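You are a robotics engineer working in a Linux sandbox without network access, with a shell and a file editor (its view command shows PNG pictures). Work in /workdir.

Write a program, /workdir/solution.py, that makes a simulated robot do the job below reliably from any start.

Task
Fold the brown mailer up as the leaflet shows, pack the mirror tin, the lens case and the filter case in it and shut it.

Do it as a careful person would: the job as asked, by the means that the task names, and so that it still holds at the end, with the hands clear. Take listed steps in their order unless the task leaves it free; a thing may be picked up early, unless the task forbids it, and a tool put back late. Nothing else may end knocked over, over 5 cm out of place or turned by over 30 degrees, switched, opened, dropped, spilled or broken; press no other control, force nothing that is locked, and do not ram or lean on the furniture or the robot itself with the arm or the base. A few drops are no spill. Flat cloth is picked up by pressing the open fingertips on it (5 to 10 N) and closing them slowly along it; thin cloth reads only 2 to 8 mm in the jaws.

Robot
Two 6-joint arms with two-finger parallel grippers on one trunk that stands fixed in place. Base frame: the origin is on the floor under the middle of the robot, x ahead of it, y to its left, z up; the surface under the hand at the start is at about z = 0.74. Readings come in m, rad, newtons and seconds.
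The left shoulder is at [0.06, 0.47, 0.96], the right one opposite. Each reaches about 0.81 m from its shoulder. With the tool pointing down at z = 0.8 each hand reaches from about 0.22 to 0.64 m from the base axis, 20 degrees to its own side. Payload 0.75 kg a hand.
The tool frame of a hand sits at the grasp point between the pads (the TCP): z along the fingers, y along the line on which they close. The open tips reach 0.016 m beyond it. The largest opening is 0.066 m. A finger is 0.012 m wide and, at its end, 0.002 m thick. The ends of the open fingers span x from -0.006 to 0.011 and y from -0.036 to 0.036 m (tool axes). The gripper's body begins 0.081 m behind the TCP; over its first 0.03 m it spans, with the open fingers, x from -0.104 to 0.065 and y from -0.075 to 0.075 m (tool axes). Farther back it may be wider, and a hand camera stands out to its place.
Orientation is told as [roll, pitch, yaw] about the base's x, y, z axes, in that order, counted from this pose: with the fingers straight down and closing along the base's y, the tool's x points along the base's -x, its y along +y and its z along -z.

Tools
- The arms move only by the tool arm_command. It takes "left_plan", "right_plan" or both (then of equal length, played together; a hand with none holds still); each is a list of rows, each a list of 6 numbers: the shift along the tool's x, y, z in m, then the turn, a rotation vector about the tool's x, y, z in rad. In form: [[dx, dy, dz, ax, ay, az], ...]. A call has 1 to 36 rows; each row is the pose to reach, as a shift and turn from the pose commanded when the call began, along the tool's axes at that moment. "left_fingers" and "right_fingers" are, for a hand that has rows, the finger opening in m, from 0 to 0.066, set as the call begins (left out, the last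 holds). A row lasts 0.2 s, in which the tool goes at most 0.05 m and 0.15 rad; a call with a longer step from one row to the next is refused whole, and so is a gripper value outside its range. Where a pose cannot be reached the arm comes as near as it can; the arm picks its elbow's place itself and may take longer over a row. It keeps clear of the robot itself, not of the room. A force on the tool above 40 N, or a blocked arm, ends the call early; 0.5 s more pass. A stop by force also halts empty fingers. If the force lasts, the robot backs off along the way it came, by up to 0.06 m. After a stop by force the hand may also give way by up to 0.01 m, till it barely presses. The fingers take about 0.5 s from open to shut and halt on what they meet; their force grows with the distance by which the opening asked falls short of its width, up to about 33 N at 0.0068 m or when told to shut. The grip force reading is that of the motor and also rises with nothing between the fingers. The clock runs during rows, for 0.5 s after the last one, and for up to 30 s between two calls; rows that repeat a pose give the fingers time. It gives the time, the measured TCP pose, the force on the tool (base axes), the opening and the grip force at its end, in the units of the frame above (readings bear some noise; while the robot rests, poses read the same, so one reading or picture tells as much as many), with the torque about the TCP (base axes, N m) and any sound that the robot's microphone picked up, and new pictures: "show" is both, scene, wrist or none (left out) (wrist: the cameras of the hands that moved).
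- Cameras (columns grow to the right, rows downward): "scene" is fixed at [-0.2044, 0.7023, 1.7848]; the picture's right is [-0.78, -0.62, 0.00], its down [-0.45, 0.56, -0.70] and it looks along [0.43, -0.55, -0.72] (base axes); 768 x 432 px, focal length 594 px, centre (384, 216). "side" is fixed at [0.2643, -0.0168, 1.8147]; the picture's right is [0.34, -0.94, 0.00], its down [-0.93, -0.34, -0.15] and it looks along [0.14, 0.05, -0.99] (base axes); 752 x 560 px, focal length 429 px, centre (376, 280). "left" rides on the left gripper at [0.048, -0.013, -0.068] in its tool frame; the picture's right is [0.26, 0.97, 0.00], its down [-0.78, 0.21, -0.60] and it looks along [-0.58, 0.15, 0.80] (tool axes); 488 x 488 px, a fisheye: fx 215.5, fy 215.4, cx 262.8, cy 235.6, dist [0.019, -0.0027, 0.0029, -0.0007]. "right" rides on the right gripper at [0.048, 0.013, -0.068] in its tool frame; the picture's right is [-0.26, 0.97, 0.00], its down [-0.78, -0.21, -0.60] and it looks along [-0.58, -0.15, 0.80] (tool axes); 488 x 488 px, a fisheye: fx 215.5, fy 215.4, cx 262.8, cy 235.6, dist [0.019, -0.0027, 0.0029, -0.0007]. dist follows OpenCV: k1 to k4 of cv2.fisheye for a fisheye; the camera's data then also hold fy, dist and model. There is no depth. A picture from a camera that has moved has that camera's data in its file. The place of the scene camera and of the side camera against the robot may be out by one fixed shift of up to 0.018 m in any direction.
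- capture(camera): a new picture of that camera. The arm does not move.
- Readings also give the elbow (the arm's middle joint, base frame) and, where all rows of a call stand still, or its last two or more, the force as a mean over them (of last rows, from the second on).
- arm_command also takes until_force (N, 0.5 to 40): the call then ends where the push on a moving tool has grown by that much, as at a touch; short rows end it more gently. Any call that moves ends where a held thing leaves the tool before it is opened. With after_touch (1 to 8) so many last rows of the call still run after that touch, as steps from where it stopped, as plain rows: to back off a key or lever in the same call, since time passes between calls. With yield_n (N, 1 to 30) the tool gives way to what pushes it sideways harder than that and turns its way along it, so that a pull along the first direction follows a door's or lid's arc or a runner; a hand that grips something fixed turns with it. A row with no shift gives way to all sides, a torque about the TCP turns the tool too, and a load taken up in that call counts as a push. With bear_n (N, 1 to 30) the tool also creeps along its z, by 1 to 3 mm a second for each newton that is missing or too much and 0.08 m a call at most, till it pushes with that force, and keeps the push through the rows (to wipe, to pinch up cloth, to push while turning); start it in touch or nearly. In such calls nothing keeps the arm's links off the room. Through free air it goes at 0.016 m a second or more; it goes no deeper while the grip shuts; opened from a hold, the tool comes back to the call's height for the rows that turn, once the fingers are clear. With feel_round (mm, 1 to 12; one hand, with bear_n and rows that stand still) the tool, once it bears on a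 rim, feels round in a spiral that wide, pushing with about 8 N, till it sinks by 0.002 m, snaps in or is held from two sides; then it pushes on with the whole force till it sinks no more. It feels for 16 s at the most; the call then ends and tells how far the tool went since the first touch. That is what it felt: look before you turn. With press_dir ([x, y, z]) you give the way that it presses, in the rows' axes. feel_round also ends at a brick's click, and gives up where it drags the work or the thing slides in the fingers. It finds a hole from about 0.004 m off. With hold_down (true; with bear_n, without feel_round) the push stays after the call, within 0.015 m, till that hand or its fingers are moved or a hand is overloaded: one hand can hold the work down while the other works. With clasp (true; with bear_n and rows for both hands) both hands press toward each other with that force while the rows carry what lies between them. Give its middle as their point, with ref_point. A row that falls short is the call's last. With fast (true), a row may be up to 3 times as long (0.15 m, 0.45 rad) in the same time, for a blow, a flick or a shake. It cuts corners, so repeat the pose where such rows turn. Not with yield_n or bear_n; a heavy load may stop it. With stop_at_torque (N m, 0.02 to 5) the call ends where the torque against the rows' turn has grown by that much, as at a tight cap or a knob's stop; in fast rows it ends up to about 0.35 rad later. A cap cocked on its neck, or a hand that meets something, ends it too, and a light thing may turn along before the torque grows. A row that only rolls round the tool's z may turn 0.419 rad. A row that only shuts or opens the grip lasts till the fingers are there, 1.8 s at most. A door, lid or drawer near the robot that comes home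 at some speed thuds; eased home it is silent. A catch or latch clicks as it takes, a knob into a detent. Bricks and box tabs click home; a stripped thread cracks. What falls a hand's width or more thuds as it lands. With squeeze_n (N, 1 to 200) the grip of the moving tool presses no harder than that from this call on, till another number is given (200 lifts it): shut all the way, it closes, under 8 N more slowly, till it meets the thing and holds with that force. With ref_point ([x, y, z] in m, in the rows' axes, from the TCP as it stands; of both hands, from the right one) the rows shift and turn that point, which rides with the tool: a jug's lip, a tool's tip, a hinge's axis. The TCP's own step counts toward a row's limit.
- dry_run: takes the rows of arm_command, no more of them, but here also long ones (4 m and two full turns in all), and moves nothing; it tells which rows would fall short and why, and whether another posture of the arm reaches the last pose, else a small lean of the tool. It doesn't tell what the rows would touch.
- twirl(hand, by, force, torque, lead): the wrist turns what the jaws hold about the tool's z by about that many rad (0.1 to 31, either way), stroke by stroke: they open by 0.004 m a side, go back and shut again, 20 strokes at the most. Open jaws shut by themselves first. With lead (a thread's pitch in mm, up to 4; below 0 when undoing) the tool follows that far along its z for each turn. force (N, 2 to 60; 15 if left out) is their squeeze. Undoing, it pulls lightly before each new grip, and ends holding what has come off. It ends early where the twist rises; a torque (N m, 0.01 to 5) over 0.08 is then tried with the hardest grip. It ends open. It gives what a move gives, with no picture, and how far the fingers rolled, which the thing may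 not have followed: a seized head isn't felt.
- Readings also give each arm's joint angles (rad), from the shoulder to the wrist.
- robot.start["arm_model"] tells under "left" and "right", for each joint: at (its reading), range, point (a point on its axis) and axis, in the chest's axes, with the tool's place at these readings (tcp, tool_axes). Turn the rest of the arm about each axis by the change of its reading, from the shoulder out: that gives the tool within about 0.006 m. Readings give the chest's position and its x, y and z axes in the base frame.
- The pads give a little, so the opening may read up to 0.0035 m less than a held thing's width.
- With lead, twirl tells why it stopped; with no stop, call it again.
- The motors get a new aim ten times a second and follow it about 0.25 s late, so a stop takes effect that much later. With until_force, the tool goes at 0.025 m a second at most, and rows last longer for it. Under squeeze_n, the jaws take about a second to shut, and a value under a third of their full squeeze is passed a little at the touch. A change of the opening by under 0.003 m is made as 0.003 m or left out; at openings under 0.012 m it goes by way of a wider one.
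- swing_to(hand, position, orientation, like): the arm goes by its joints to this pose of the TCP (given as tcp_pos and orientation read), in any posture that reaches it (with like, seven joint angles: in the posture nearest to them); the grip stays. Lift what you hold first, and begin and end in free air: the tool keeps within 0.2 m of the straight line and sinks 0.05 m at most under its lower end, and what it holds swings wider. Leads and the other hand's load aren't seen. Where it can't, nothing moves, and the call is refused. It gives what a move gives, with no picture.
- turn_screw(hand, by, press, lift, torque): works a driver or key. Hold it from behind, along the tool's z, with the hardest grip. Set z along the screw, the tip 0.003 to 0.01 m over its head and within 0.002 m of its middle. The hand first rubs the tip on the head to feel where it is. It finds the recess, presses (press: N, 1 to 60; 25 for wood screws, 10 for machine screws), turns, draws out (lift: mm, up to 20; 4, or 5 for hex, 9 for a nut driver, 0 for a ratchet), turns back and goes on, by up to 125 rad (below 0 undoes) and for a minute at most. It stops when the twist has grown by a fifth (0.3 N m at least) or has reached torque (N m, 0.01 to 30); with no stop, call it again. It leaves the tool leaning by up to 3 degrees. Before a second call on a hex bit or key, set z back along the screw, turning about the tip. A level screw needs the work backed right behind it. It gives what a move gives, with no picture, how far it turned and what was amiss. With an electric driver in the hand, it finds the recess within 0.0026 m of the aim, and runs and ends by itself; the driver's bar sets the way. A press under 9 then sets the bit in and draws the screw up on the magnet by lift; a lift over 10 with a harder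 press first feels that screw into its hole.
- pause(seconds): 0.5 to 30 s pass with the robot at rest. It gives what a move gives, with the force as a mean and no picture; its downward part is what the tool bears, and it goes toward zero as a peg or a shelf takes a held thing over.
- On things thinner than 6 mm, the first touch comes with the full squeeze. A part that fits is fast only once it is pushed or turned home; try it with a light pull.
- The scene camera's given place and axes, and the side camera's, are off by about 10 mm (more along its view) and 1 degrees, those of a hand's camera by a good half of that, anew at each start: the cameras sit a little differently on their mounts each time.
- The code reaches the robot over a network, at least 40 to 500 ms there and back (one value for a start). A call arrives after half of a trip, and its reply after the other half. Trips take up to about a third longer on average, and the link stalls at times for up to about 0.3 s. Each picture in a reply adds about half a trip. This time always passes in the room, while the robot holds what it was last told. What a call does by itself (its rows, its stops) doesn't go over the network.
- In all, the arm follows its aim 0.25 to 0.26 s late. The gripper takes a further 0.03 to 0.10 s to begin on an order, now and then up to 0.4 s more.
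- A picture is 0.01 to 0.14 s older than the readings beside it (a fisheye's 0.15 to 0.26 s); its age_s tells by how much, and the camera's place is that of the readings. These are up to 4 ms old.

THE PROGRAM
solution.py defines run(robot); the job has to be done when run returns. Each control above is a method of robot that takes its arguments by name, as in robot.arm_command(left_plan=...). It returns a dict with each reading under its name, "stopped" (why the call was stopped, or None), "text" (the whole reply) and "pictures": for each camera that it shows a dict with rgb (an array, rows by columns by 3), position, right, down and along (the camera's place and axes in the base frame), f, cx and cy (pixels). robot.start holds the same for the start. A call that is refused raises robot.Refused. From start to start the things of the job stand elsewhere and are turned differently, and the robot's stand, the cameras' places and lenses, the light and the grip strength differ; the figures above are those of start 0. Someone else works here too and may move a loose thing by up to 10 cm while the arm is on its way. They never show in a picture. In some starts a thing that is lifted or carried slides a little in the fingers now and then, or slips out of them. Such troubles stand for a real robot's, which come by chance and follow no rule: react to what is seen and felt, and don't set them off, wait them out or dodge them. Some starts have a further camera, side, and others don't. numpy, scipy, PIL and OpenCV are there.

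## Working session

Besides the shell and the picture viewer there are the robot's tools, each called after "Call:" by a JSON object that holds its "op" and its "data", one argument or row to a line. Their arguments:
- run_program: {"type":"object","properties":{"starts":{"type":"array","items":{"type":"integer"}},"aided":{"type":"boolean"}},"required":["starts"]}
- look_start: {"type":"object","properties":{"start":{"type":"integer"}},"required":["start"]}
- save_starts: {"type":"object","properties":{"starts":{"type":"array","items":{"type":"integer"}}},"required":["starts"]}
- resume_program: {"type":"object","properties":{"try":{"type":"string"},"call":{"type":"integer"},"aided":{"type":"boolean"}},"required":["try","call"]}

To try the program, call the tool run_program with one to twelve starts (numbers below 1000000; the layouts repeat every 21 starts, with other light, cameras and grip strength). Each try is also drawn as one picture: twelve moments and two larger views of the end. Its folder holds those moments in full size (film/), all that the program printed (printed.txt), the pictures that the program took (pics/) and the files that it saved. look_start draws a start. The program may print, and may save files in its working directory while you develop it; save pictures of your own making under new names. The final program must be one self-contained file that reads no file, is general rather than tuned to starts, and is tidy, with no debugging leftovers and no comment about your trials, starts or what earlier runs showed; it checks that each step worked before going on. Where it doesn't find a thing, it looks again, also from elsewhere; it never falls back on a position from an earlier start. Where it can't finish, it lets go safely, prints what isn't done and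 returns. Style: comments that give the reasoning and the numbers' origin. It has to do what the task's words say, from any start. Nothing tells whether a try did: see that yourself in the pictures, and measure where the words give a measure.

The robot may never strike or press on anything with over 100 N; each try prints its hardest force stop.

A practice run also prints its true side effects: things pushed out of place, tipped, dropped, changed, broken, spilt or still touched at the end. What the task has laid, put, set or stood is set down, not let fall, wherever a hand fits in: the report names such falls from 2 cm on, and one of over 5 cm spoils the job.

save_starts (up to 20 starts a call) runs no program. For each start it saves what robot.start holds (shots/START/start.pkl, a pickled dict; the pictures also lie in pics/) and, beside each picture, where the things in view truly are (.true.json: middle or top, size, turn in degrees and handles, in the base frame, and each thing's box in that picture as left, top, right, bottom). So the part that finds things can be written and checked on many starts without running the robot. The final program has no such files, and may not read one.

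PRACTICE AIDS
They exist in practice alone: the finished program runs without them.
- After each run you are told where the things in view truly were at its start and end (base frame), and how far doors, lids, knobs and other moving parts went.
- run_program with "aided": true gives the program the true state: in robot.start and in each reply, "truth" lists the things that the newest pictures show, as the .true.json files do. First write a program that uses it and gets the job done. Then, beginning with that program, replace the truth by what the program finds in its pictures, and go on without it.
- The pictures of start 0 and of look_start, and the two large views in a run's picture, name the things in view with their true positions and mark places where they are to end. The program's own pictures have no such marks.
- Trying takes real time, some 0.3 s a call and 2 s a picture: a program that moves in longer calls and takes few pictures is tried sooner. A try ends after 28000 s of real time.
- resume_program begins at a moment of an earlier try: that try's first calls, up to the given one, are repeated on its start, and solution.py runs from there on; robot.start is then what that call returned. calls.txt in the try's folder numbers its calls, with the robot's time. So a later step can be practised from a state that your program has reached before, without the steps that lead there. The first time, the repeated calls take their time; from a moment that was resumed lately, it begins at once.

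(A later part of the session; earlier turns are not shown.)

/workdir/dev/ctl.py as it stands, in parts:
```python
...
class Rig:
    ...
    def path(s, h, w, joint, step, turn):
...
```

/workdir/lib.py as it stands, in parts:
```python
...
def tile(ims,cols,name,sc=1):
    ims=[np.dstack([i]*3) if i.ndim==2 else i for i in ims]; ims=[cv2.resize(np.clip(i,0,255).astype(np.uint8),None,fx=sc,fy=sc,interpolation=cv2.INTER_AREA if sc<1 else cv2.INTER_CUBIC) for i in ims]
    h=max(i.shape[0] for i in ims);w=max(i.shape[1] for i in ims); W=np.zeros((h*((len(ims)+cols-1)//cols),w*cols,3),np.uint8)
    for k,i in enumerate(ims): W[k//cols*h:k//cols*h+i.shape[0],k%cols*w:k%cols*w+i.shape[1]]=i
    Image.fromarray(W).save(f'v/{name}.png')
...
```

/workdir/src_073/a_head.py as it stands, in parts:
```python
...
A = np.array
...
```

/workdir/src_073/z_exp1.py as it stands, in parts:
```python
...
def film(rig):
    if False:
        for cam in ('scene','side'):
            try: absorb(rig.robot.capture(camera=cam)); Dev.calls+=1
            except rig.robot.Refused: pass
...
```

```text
truly, at the start (base frame, m): brown mailer middle [0.404, 0.127, 0.741], turned 158.0 degrees; mirror tin middle [0.568, 0.445, 0.748], turned 21.0 degrees; brown mailer inside top [0.402, 0.123, 0.743], turned 158.0 degrees; lens case middle [0.353, 0.51, 0.748], turned -56.0 degrees; filter case middle [0.455, -0.242, 0.748], turned -30.0 degrees; brown mailer lid middle [0.344, -0.021, 0.741], turned to -0.0 degrees (shut 90.0, open 0.0); brown mailer back wall middle [0.374, 0.052, 0.741], turned to -0.0 degrees (shut 90.0, open 0.0); brown mailer tuck flap middle [0.316, -0.09, 0.741], turned to -0.0 degrees (shut 90.0, open 0.0); brown mailer left lid wing middle [0.439, -0.06, 0.741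], turned to 0.0 degrees (shut 90.0, open 0.0); brown mailer right lid wing middle [0.248, 0.018, 0.741], turned to 0.0 degrees (shut 90.0, open 0.0); brown mailer left back ear middle [0.478, 0.012, 0.741], turned to 0.0 degrees (shut 90.0, open 0.0); brown mailer right back ear middle [0.27, 0.096, 0.741], turned to 0.0 degrees (shut 90.0, open 0.0); brown mailer left outer wall middle [0.517, 0.081, 0.741], turned to -0.0 degrees (shut 90.0, open 0.0); brown mailer right outer wall middle [0.29, 0.173, 0.741], turned to -0.0 degrees (shut 90.0, open 0.0); brown mailer left wall top middle [0.547, 0.069, 0.741], turned to -0.0 degrees (shut 90.0, open 0.0); brown mailer right wall top middle [0.26, 0.185, 0.741], turned to -0.0 degrees (shut 90.0, open 0.0)
truly, at the end (base frame, m): brown mailer middle [0.389, -0.01, 0.741], turned -94.0 degrees; mirror tin middle [0.413, 0.038, 0.751], turned -133.0 degrees; brown mailer inside top [0.393, -0.01, 0.743], turned -94.0 degrees; lens case middle [0.407, -0.06, 0.751], turned 86.0 degrees; filter case middle [0.388, -0.012, 0.751], turned 176.0 degrees; brown mailer left wall top middle [0.395, 0.08, 0.799], turned to 92.3 degrees (shut 90.0, open 0.0); brown mailer right wall top middle [0.383, -0.1, 0.799], turned to 93.9 degrees (shut 90.0, open 0.0); brown mailer left outer wall middle [0.396, 0.083, 0.771], turned to 89.5 degrees (shut 90.0, open 0.0); brown mailer right outer wall middle [0.383, -0.103, 0.771], turned to 89.5 degrees (shut 90.0, open 0.0); brown mailer left lid wing middle [0.396, 0.07, 0.776], turned to 93.6 degrees (shut 90.0, open 0.0); brown mailer left inner wall middle [0.395, 0.076, 0.771], turned to 86.9 degrees (shut 90.0, open 0.0); brown mailer left front ear middle [0.366, 0.082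, 0.769], turned to 89.4 degrees (shut 90.0, open 0.0); brown mailer right lid wing middle [0.385, -0.091, 0.776], turned to 93.4 degrees (shut 90.0, open 0.0); brown mailer right back ear middle [0.411, -0.102, 0.769], turned to 89.5 degrees (shut 90.0, open 0.0); brown mailer right inner wall middle [0.383, -0.096, 0.771], turned to 85.4 degrees (shut 90.0, open 0.0); brown mailer left back ear middle [0.424, 0.078, 0.769], turned to 89.5 degrees (shut 90.0, open 0.0)
truly, parts that move: brown mailer lid turns from 90 (shut) to 0 (open) degrees: -0 at the start, -28.9 to 91.5 on the way, 91.5 at the end; brown mailer back wall turns from 90 (shut) to 0 (open) degrees: -0 at the start, -0 to 92.6 on the way, 91.2 at the end; brown mailer tuck flap turns from 90 (shut) to 0 (open) degrees: -0 at the start, -0.3 to 117.8 on the way, 88 at the end; brown mailer left lid wing turns from 90 (shut) to 0 (open) degrees: 0 at the start, -1.1 to 172 on the way, 93.6 at the end; brown mailer right lid wing turns from 90 (shut) to 0 (open) degrees: 0 at the start, -19.4 to 172 on the way, 93.4 at the end; brown mailer left back ear turns from 90 (shut) to 0 (open) degrees: 0 at the start, -11 to 172 on the way, 89.5 at the end; brown mailer right back ear turns from 90 (shut) to 0 (open) degrees: 0 at the start, -11 to 172 on the way, 89.5 at the end; brown mailer left outer wall turns from 90 (shut) to 0 (open) degrees: -0 at the start, -0.1 to 90.5 on the way, 89.5 at the end
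The mailer is folded, packed and shut.

start 79: the program ran to its end; ended at 1290 s after 486 calls; force stops 0; side effects: none; picture: runs/074_start79/film.png
truly, at the start (base frame, m): brown mailer middle [0.466, 0.053, 0.741], turned 72.0 degrees; mirror tin middle [0.55, 0.388, 0.748], turned -75.0 degrees; brown mailer inside top [0.462, 0.054, 0.743], turned 72.0 degrees; lens case middle [0.322, 0.313, 0.748], turned -160.0 degrees; filter case middle [0.329, -0.153, 0.748], turned 117.0 degrees; brown mailer left lid wing middle [0.282, 0.005, 0.741], turned to 0.0 degrees (shut 90.0, open 0.0); brown mailer left back ear middle [0.355, -0.029, 0.741], turned to 0.0 degrees (shut 90.0, open 0.0); brown mailer lid middle [0.314, 0.103, 0.741], turned to -0.0 degrees (shut 90.0, open 0.0); brown mailer back wall middle [0.389, 0.079, 0.741], turned to -0.0 degrees (shut 90.0, open 0.0); brown mailer left outer wall middle [0.427, -0.063, 0.741], turned to -0.0 degrees (shut 90.0, open 0.0); brown mailer right lid wing middle [0.347, 0.201, 0.741], turned to 0.0 degrees (shut 90.0, open 0.0); brown mailer left wall top middle [0.417, -0.094, 0.741], turned to -0.0 degrees (shut 90.0, open 0.0); brown mailer tuck flap middle [0.243, 0.127, 0.741], turned to -0.0 degrees (shut 90.0, open 0.0); brown mailer right back ear middle [0.426, 0.185, 0.741], turned to 0.0 degrees (shut 90.0, open 0.0); brown mailer left inner wall middle [0.407, -0.124, 0.741], turned to -0.0 degrees (shut 90.0, open 0.0); brown mailer right inner wall middle [0.524, 0.23, 0.741], turned to -0.0 degrees (shut 90.0, open 0.0)
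truly, at the end (base frame, m): brown mailer middle [0.402, -0.002, 0.741], turned -96.0 degrees; mirror tin middle [0.429, 0.045, 0.751], turned 114.0 degrees; brown mailer inside top [0.406, -0.003, 0.743], turned -96.0 degrees; lens case middle [0.42, -0.053, 0.751], turned 86.0 degrees; filter case middle [0.404, -0.002, 0.751], turned 173.0 degrees; brown mailer left wall top middle [0.412, 0.087, 0.799], turned to 91.6 degrees (shut 90.0, open 0.0); brown mailer right wall top middle [0.392, -0.092, 0.8], turned to 87.5 degrees (shut 90.0, open 0.0); brown mailer left outer wall middle [0.412, 0.091, 0.771], turned to 89.5 degrees (shut 90.0, open 0.0); brown mailer left front ear middle [0.383, 0.09, 0.769], turned to 89.4 degrees (shut 90.0, open 0.0); brown mailer left lid wing middle [0.412, 0.077, 0.776], turned to 94.2 degrees (shut 90.0, open 0.0); brown mailer left inner wall middle [0.412, 0.083, 0.771], turned to 87.7 degrees (shut 90.0, open 0.0); brown mailer right outer wall middle [0.391, -0.095, 0.771], turned to 89.5 degrees (shut 90.0, open 0.0); brown mailer right back ear middle [0.42, -0.095, 0.769], turned to 89.6 degrees (shut 90.0, open 0.0); brown mailer right inner wall middle [0.392, -0.088, 0.772], turned to 91.8 degrees (shut 90.0, open 0.0); brown mailer right lid wing middle [0.394, -0.082, 0.776], turned to 94.2 degrees (shut 90.0, open 0.0); brown mailer left back ear middle [0.44, 0.084, 0.769], turned to 89.5 degrees (shut 90.0, open 0.0)
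truly, parts that move: brown mailer left lid wing turns from 90 (shut) to 0 (open) degrees: 0 at the start, 0 to 172 on the way, 94.2 at the end; brown mailer left back ear turns from 90 (shut) to 0 (open) degrees: 0 at the start, -12.6 to 172 on the way, 89.5 at the end; brown mailer lid turns from 90 (shut) to 0 (open) degrees: -0 at the start, -20.9 to 91.5 on the way, 91.5 at the end; brown mailer back wall turns from 90 (shut) to 0 (open) degrees: -0 at the start, -0 to 91.3 on the way, 91.2 at the end; brown mailer left outer wall turns from 90 (shut) to 0 (open) degrees: -0 at the start, -0.2 to 90.5 on the way, 89.5 at the end; brown mailer right lid wing turns from 90 (shut) to 0 (open) degrees: 0 at the start, -18.1 to 172 on the way, 94.2 at the end; brown mailer left wall top turns from 90 (shut) to 0 (open) degrees: -0 at the start, -0.1 to 99.8 on the way, 91.6 at the end; brown mailer tuck flap turns from 90 (shut) to 0 (open) degrees: -0 at the start, -0 to 118.5 on the way, 88 at the end
The mailer is folded, packed and shut.
```

```bash
cd /workdir; ls runs/074_start70 runs/074_start70/film; python3 -c "
from PIL import Image; print(Image.open('runs/074_start70/film.png').size)"; cmp solution.py runs/074_start70/solution.py && echo same
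```

```text
runs/074_start70:
calls.txt
film
film.png
pics
printed.txt
solution.py

runs/074_start70/film:
00_0s.png
01_40s.png
02_88s.png
03_119s.png
04_175s.png
05_250s.png
06_377s.png
07_523s.png
08_721s.png
09_846s.png
10_993s.png
11_1124s.png
(1280, 1000)
same
```

View /workdir/runs/074_start72/film.png

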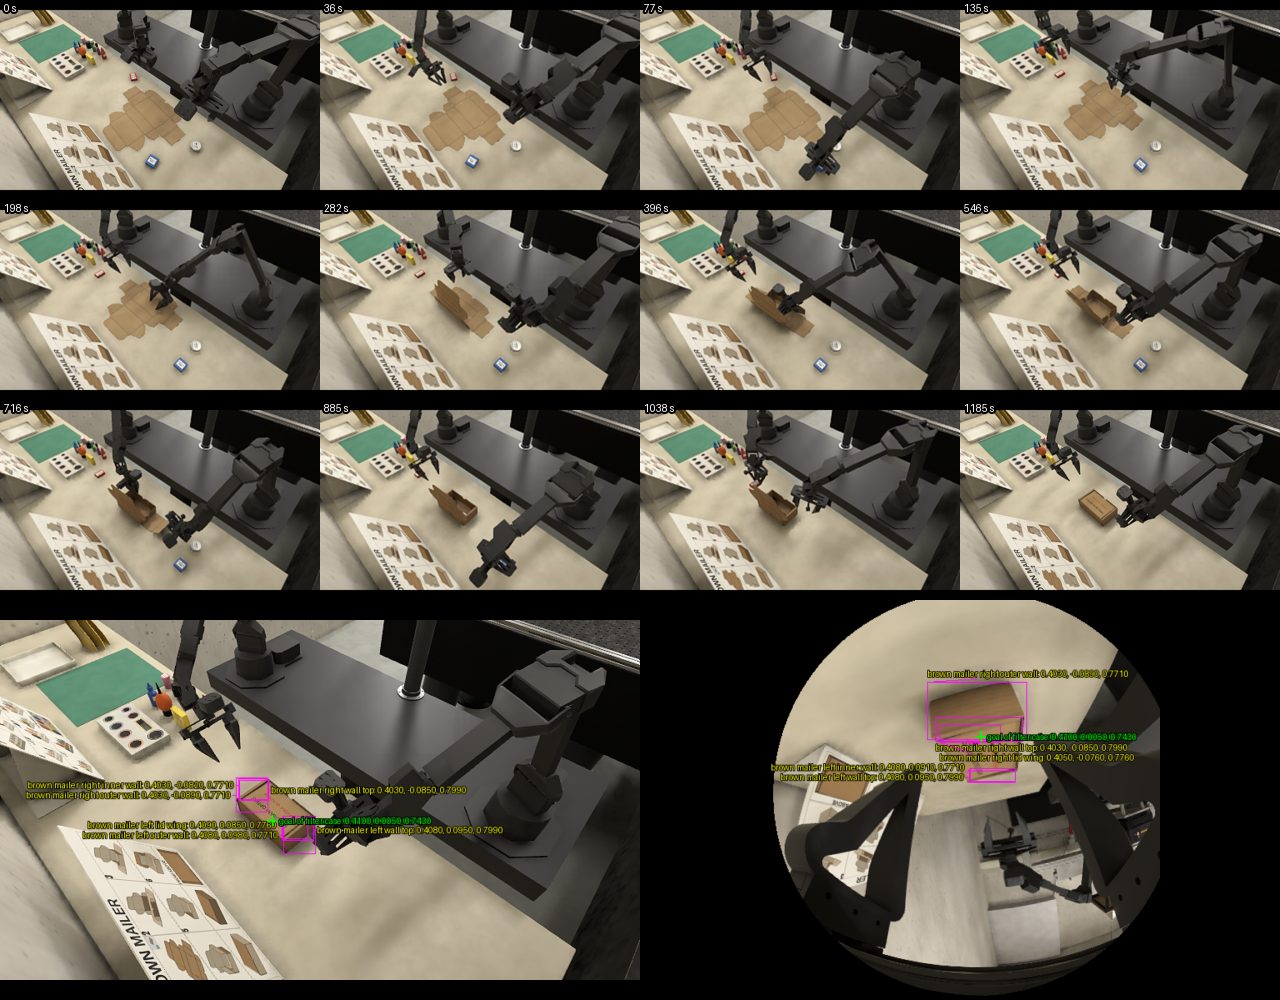

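```bash
cd /workdir; python3 - <<'E'
from lib import *
ims=[]
for s in range(70,80):
    for h in ('left','right'):
        f=sorted(glob.glob(f'runs/074_start{s}/pics/*_{h}.png'))[-1]
        im=A(Image.open(f).convert('RGB'))[20:270,130:430].copy(); cv2.putText(im,f'{s} {os.path.basename(f)[:-4]}',(2,14),0,.5,(255,0,255),1); ims.append(im)
tile(ims,5,'a')
E
grep -n -i "force\|stop" runs/074_start72/calls.txt | grep -v "until_force\|squeeze" | head; sed -n 1,5p runs/074_start72/calls.txt | cut -c1-200; grep -il "thud\|crack" runs/074_start*/calls.txt
```

```text
1 2.1 s swing_to
2 4.6 s swing_to
3 6.8 s arm_command
4 9.2 s arm_command
5 11.3 s arm_command
```

View /workdir/v/a.png

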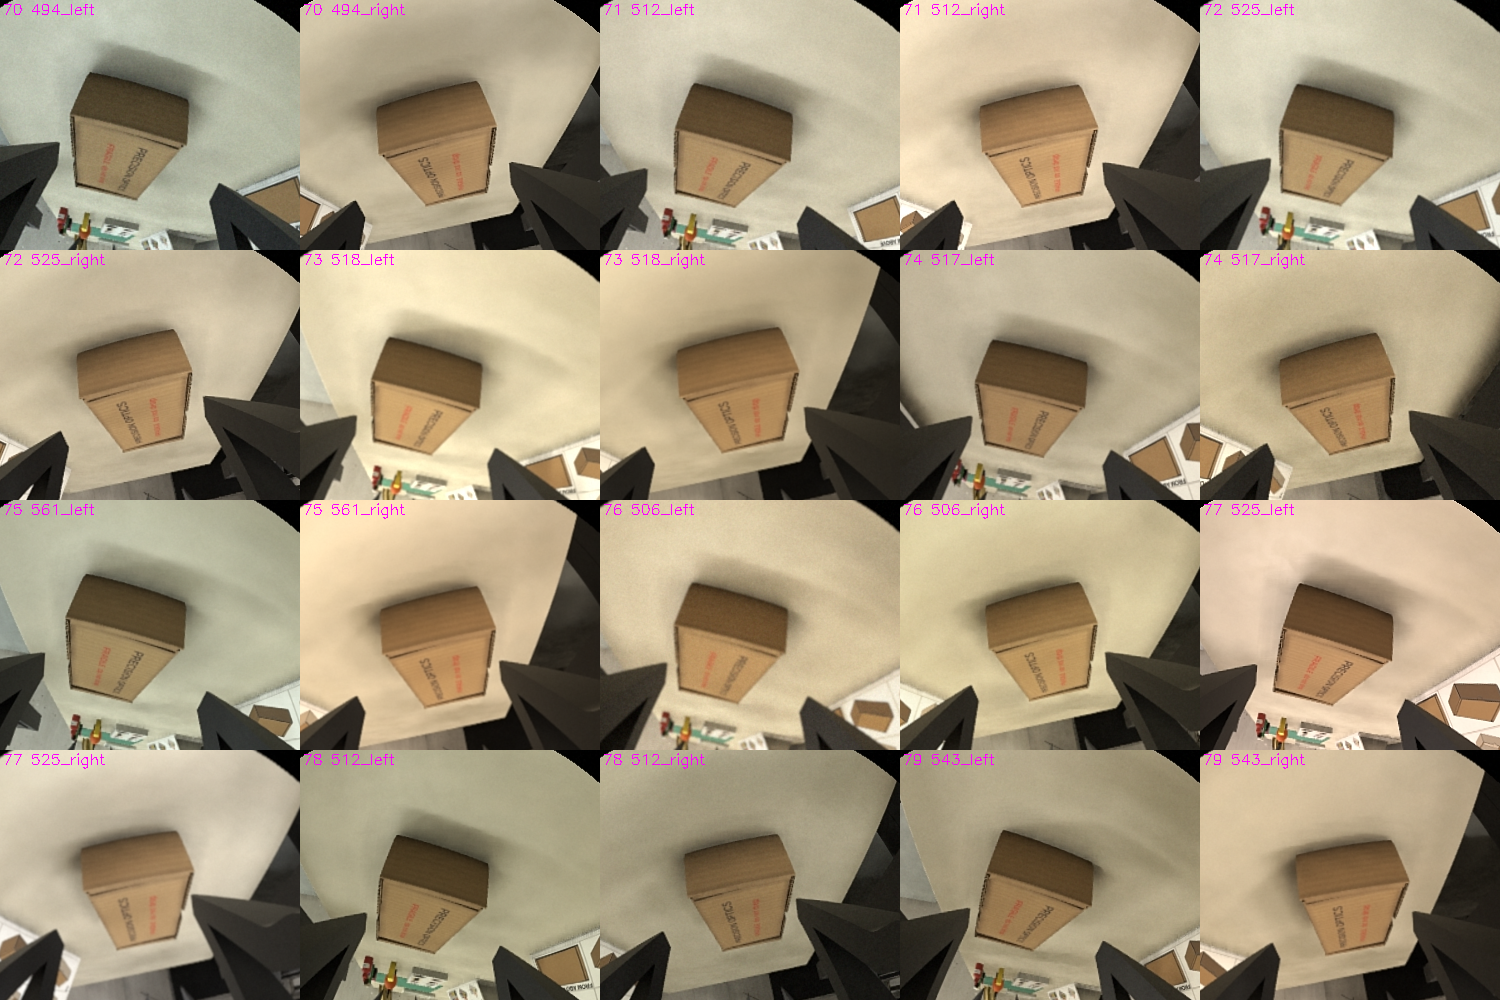

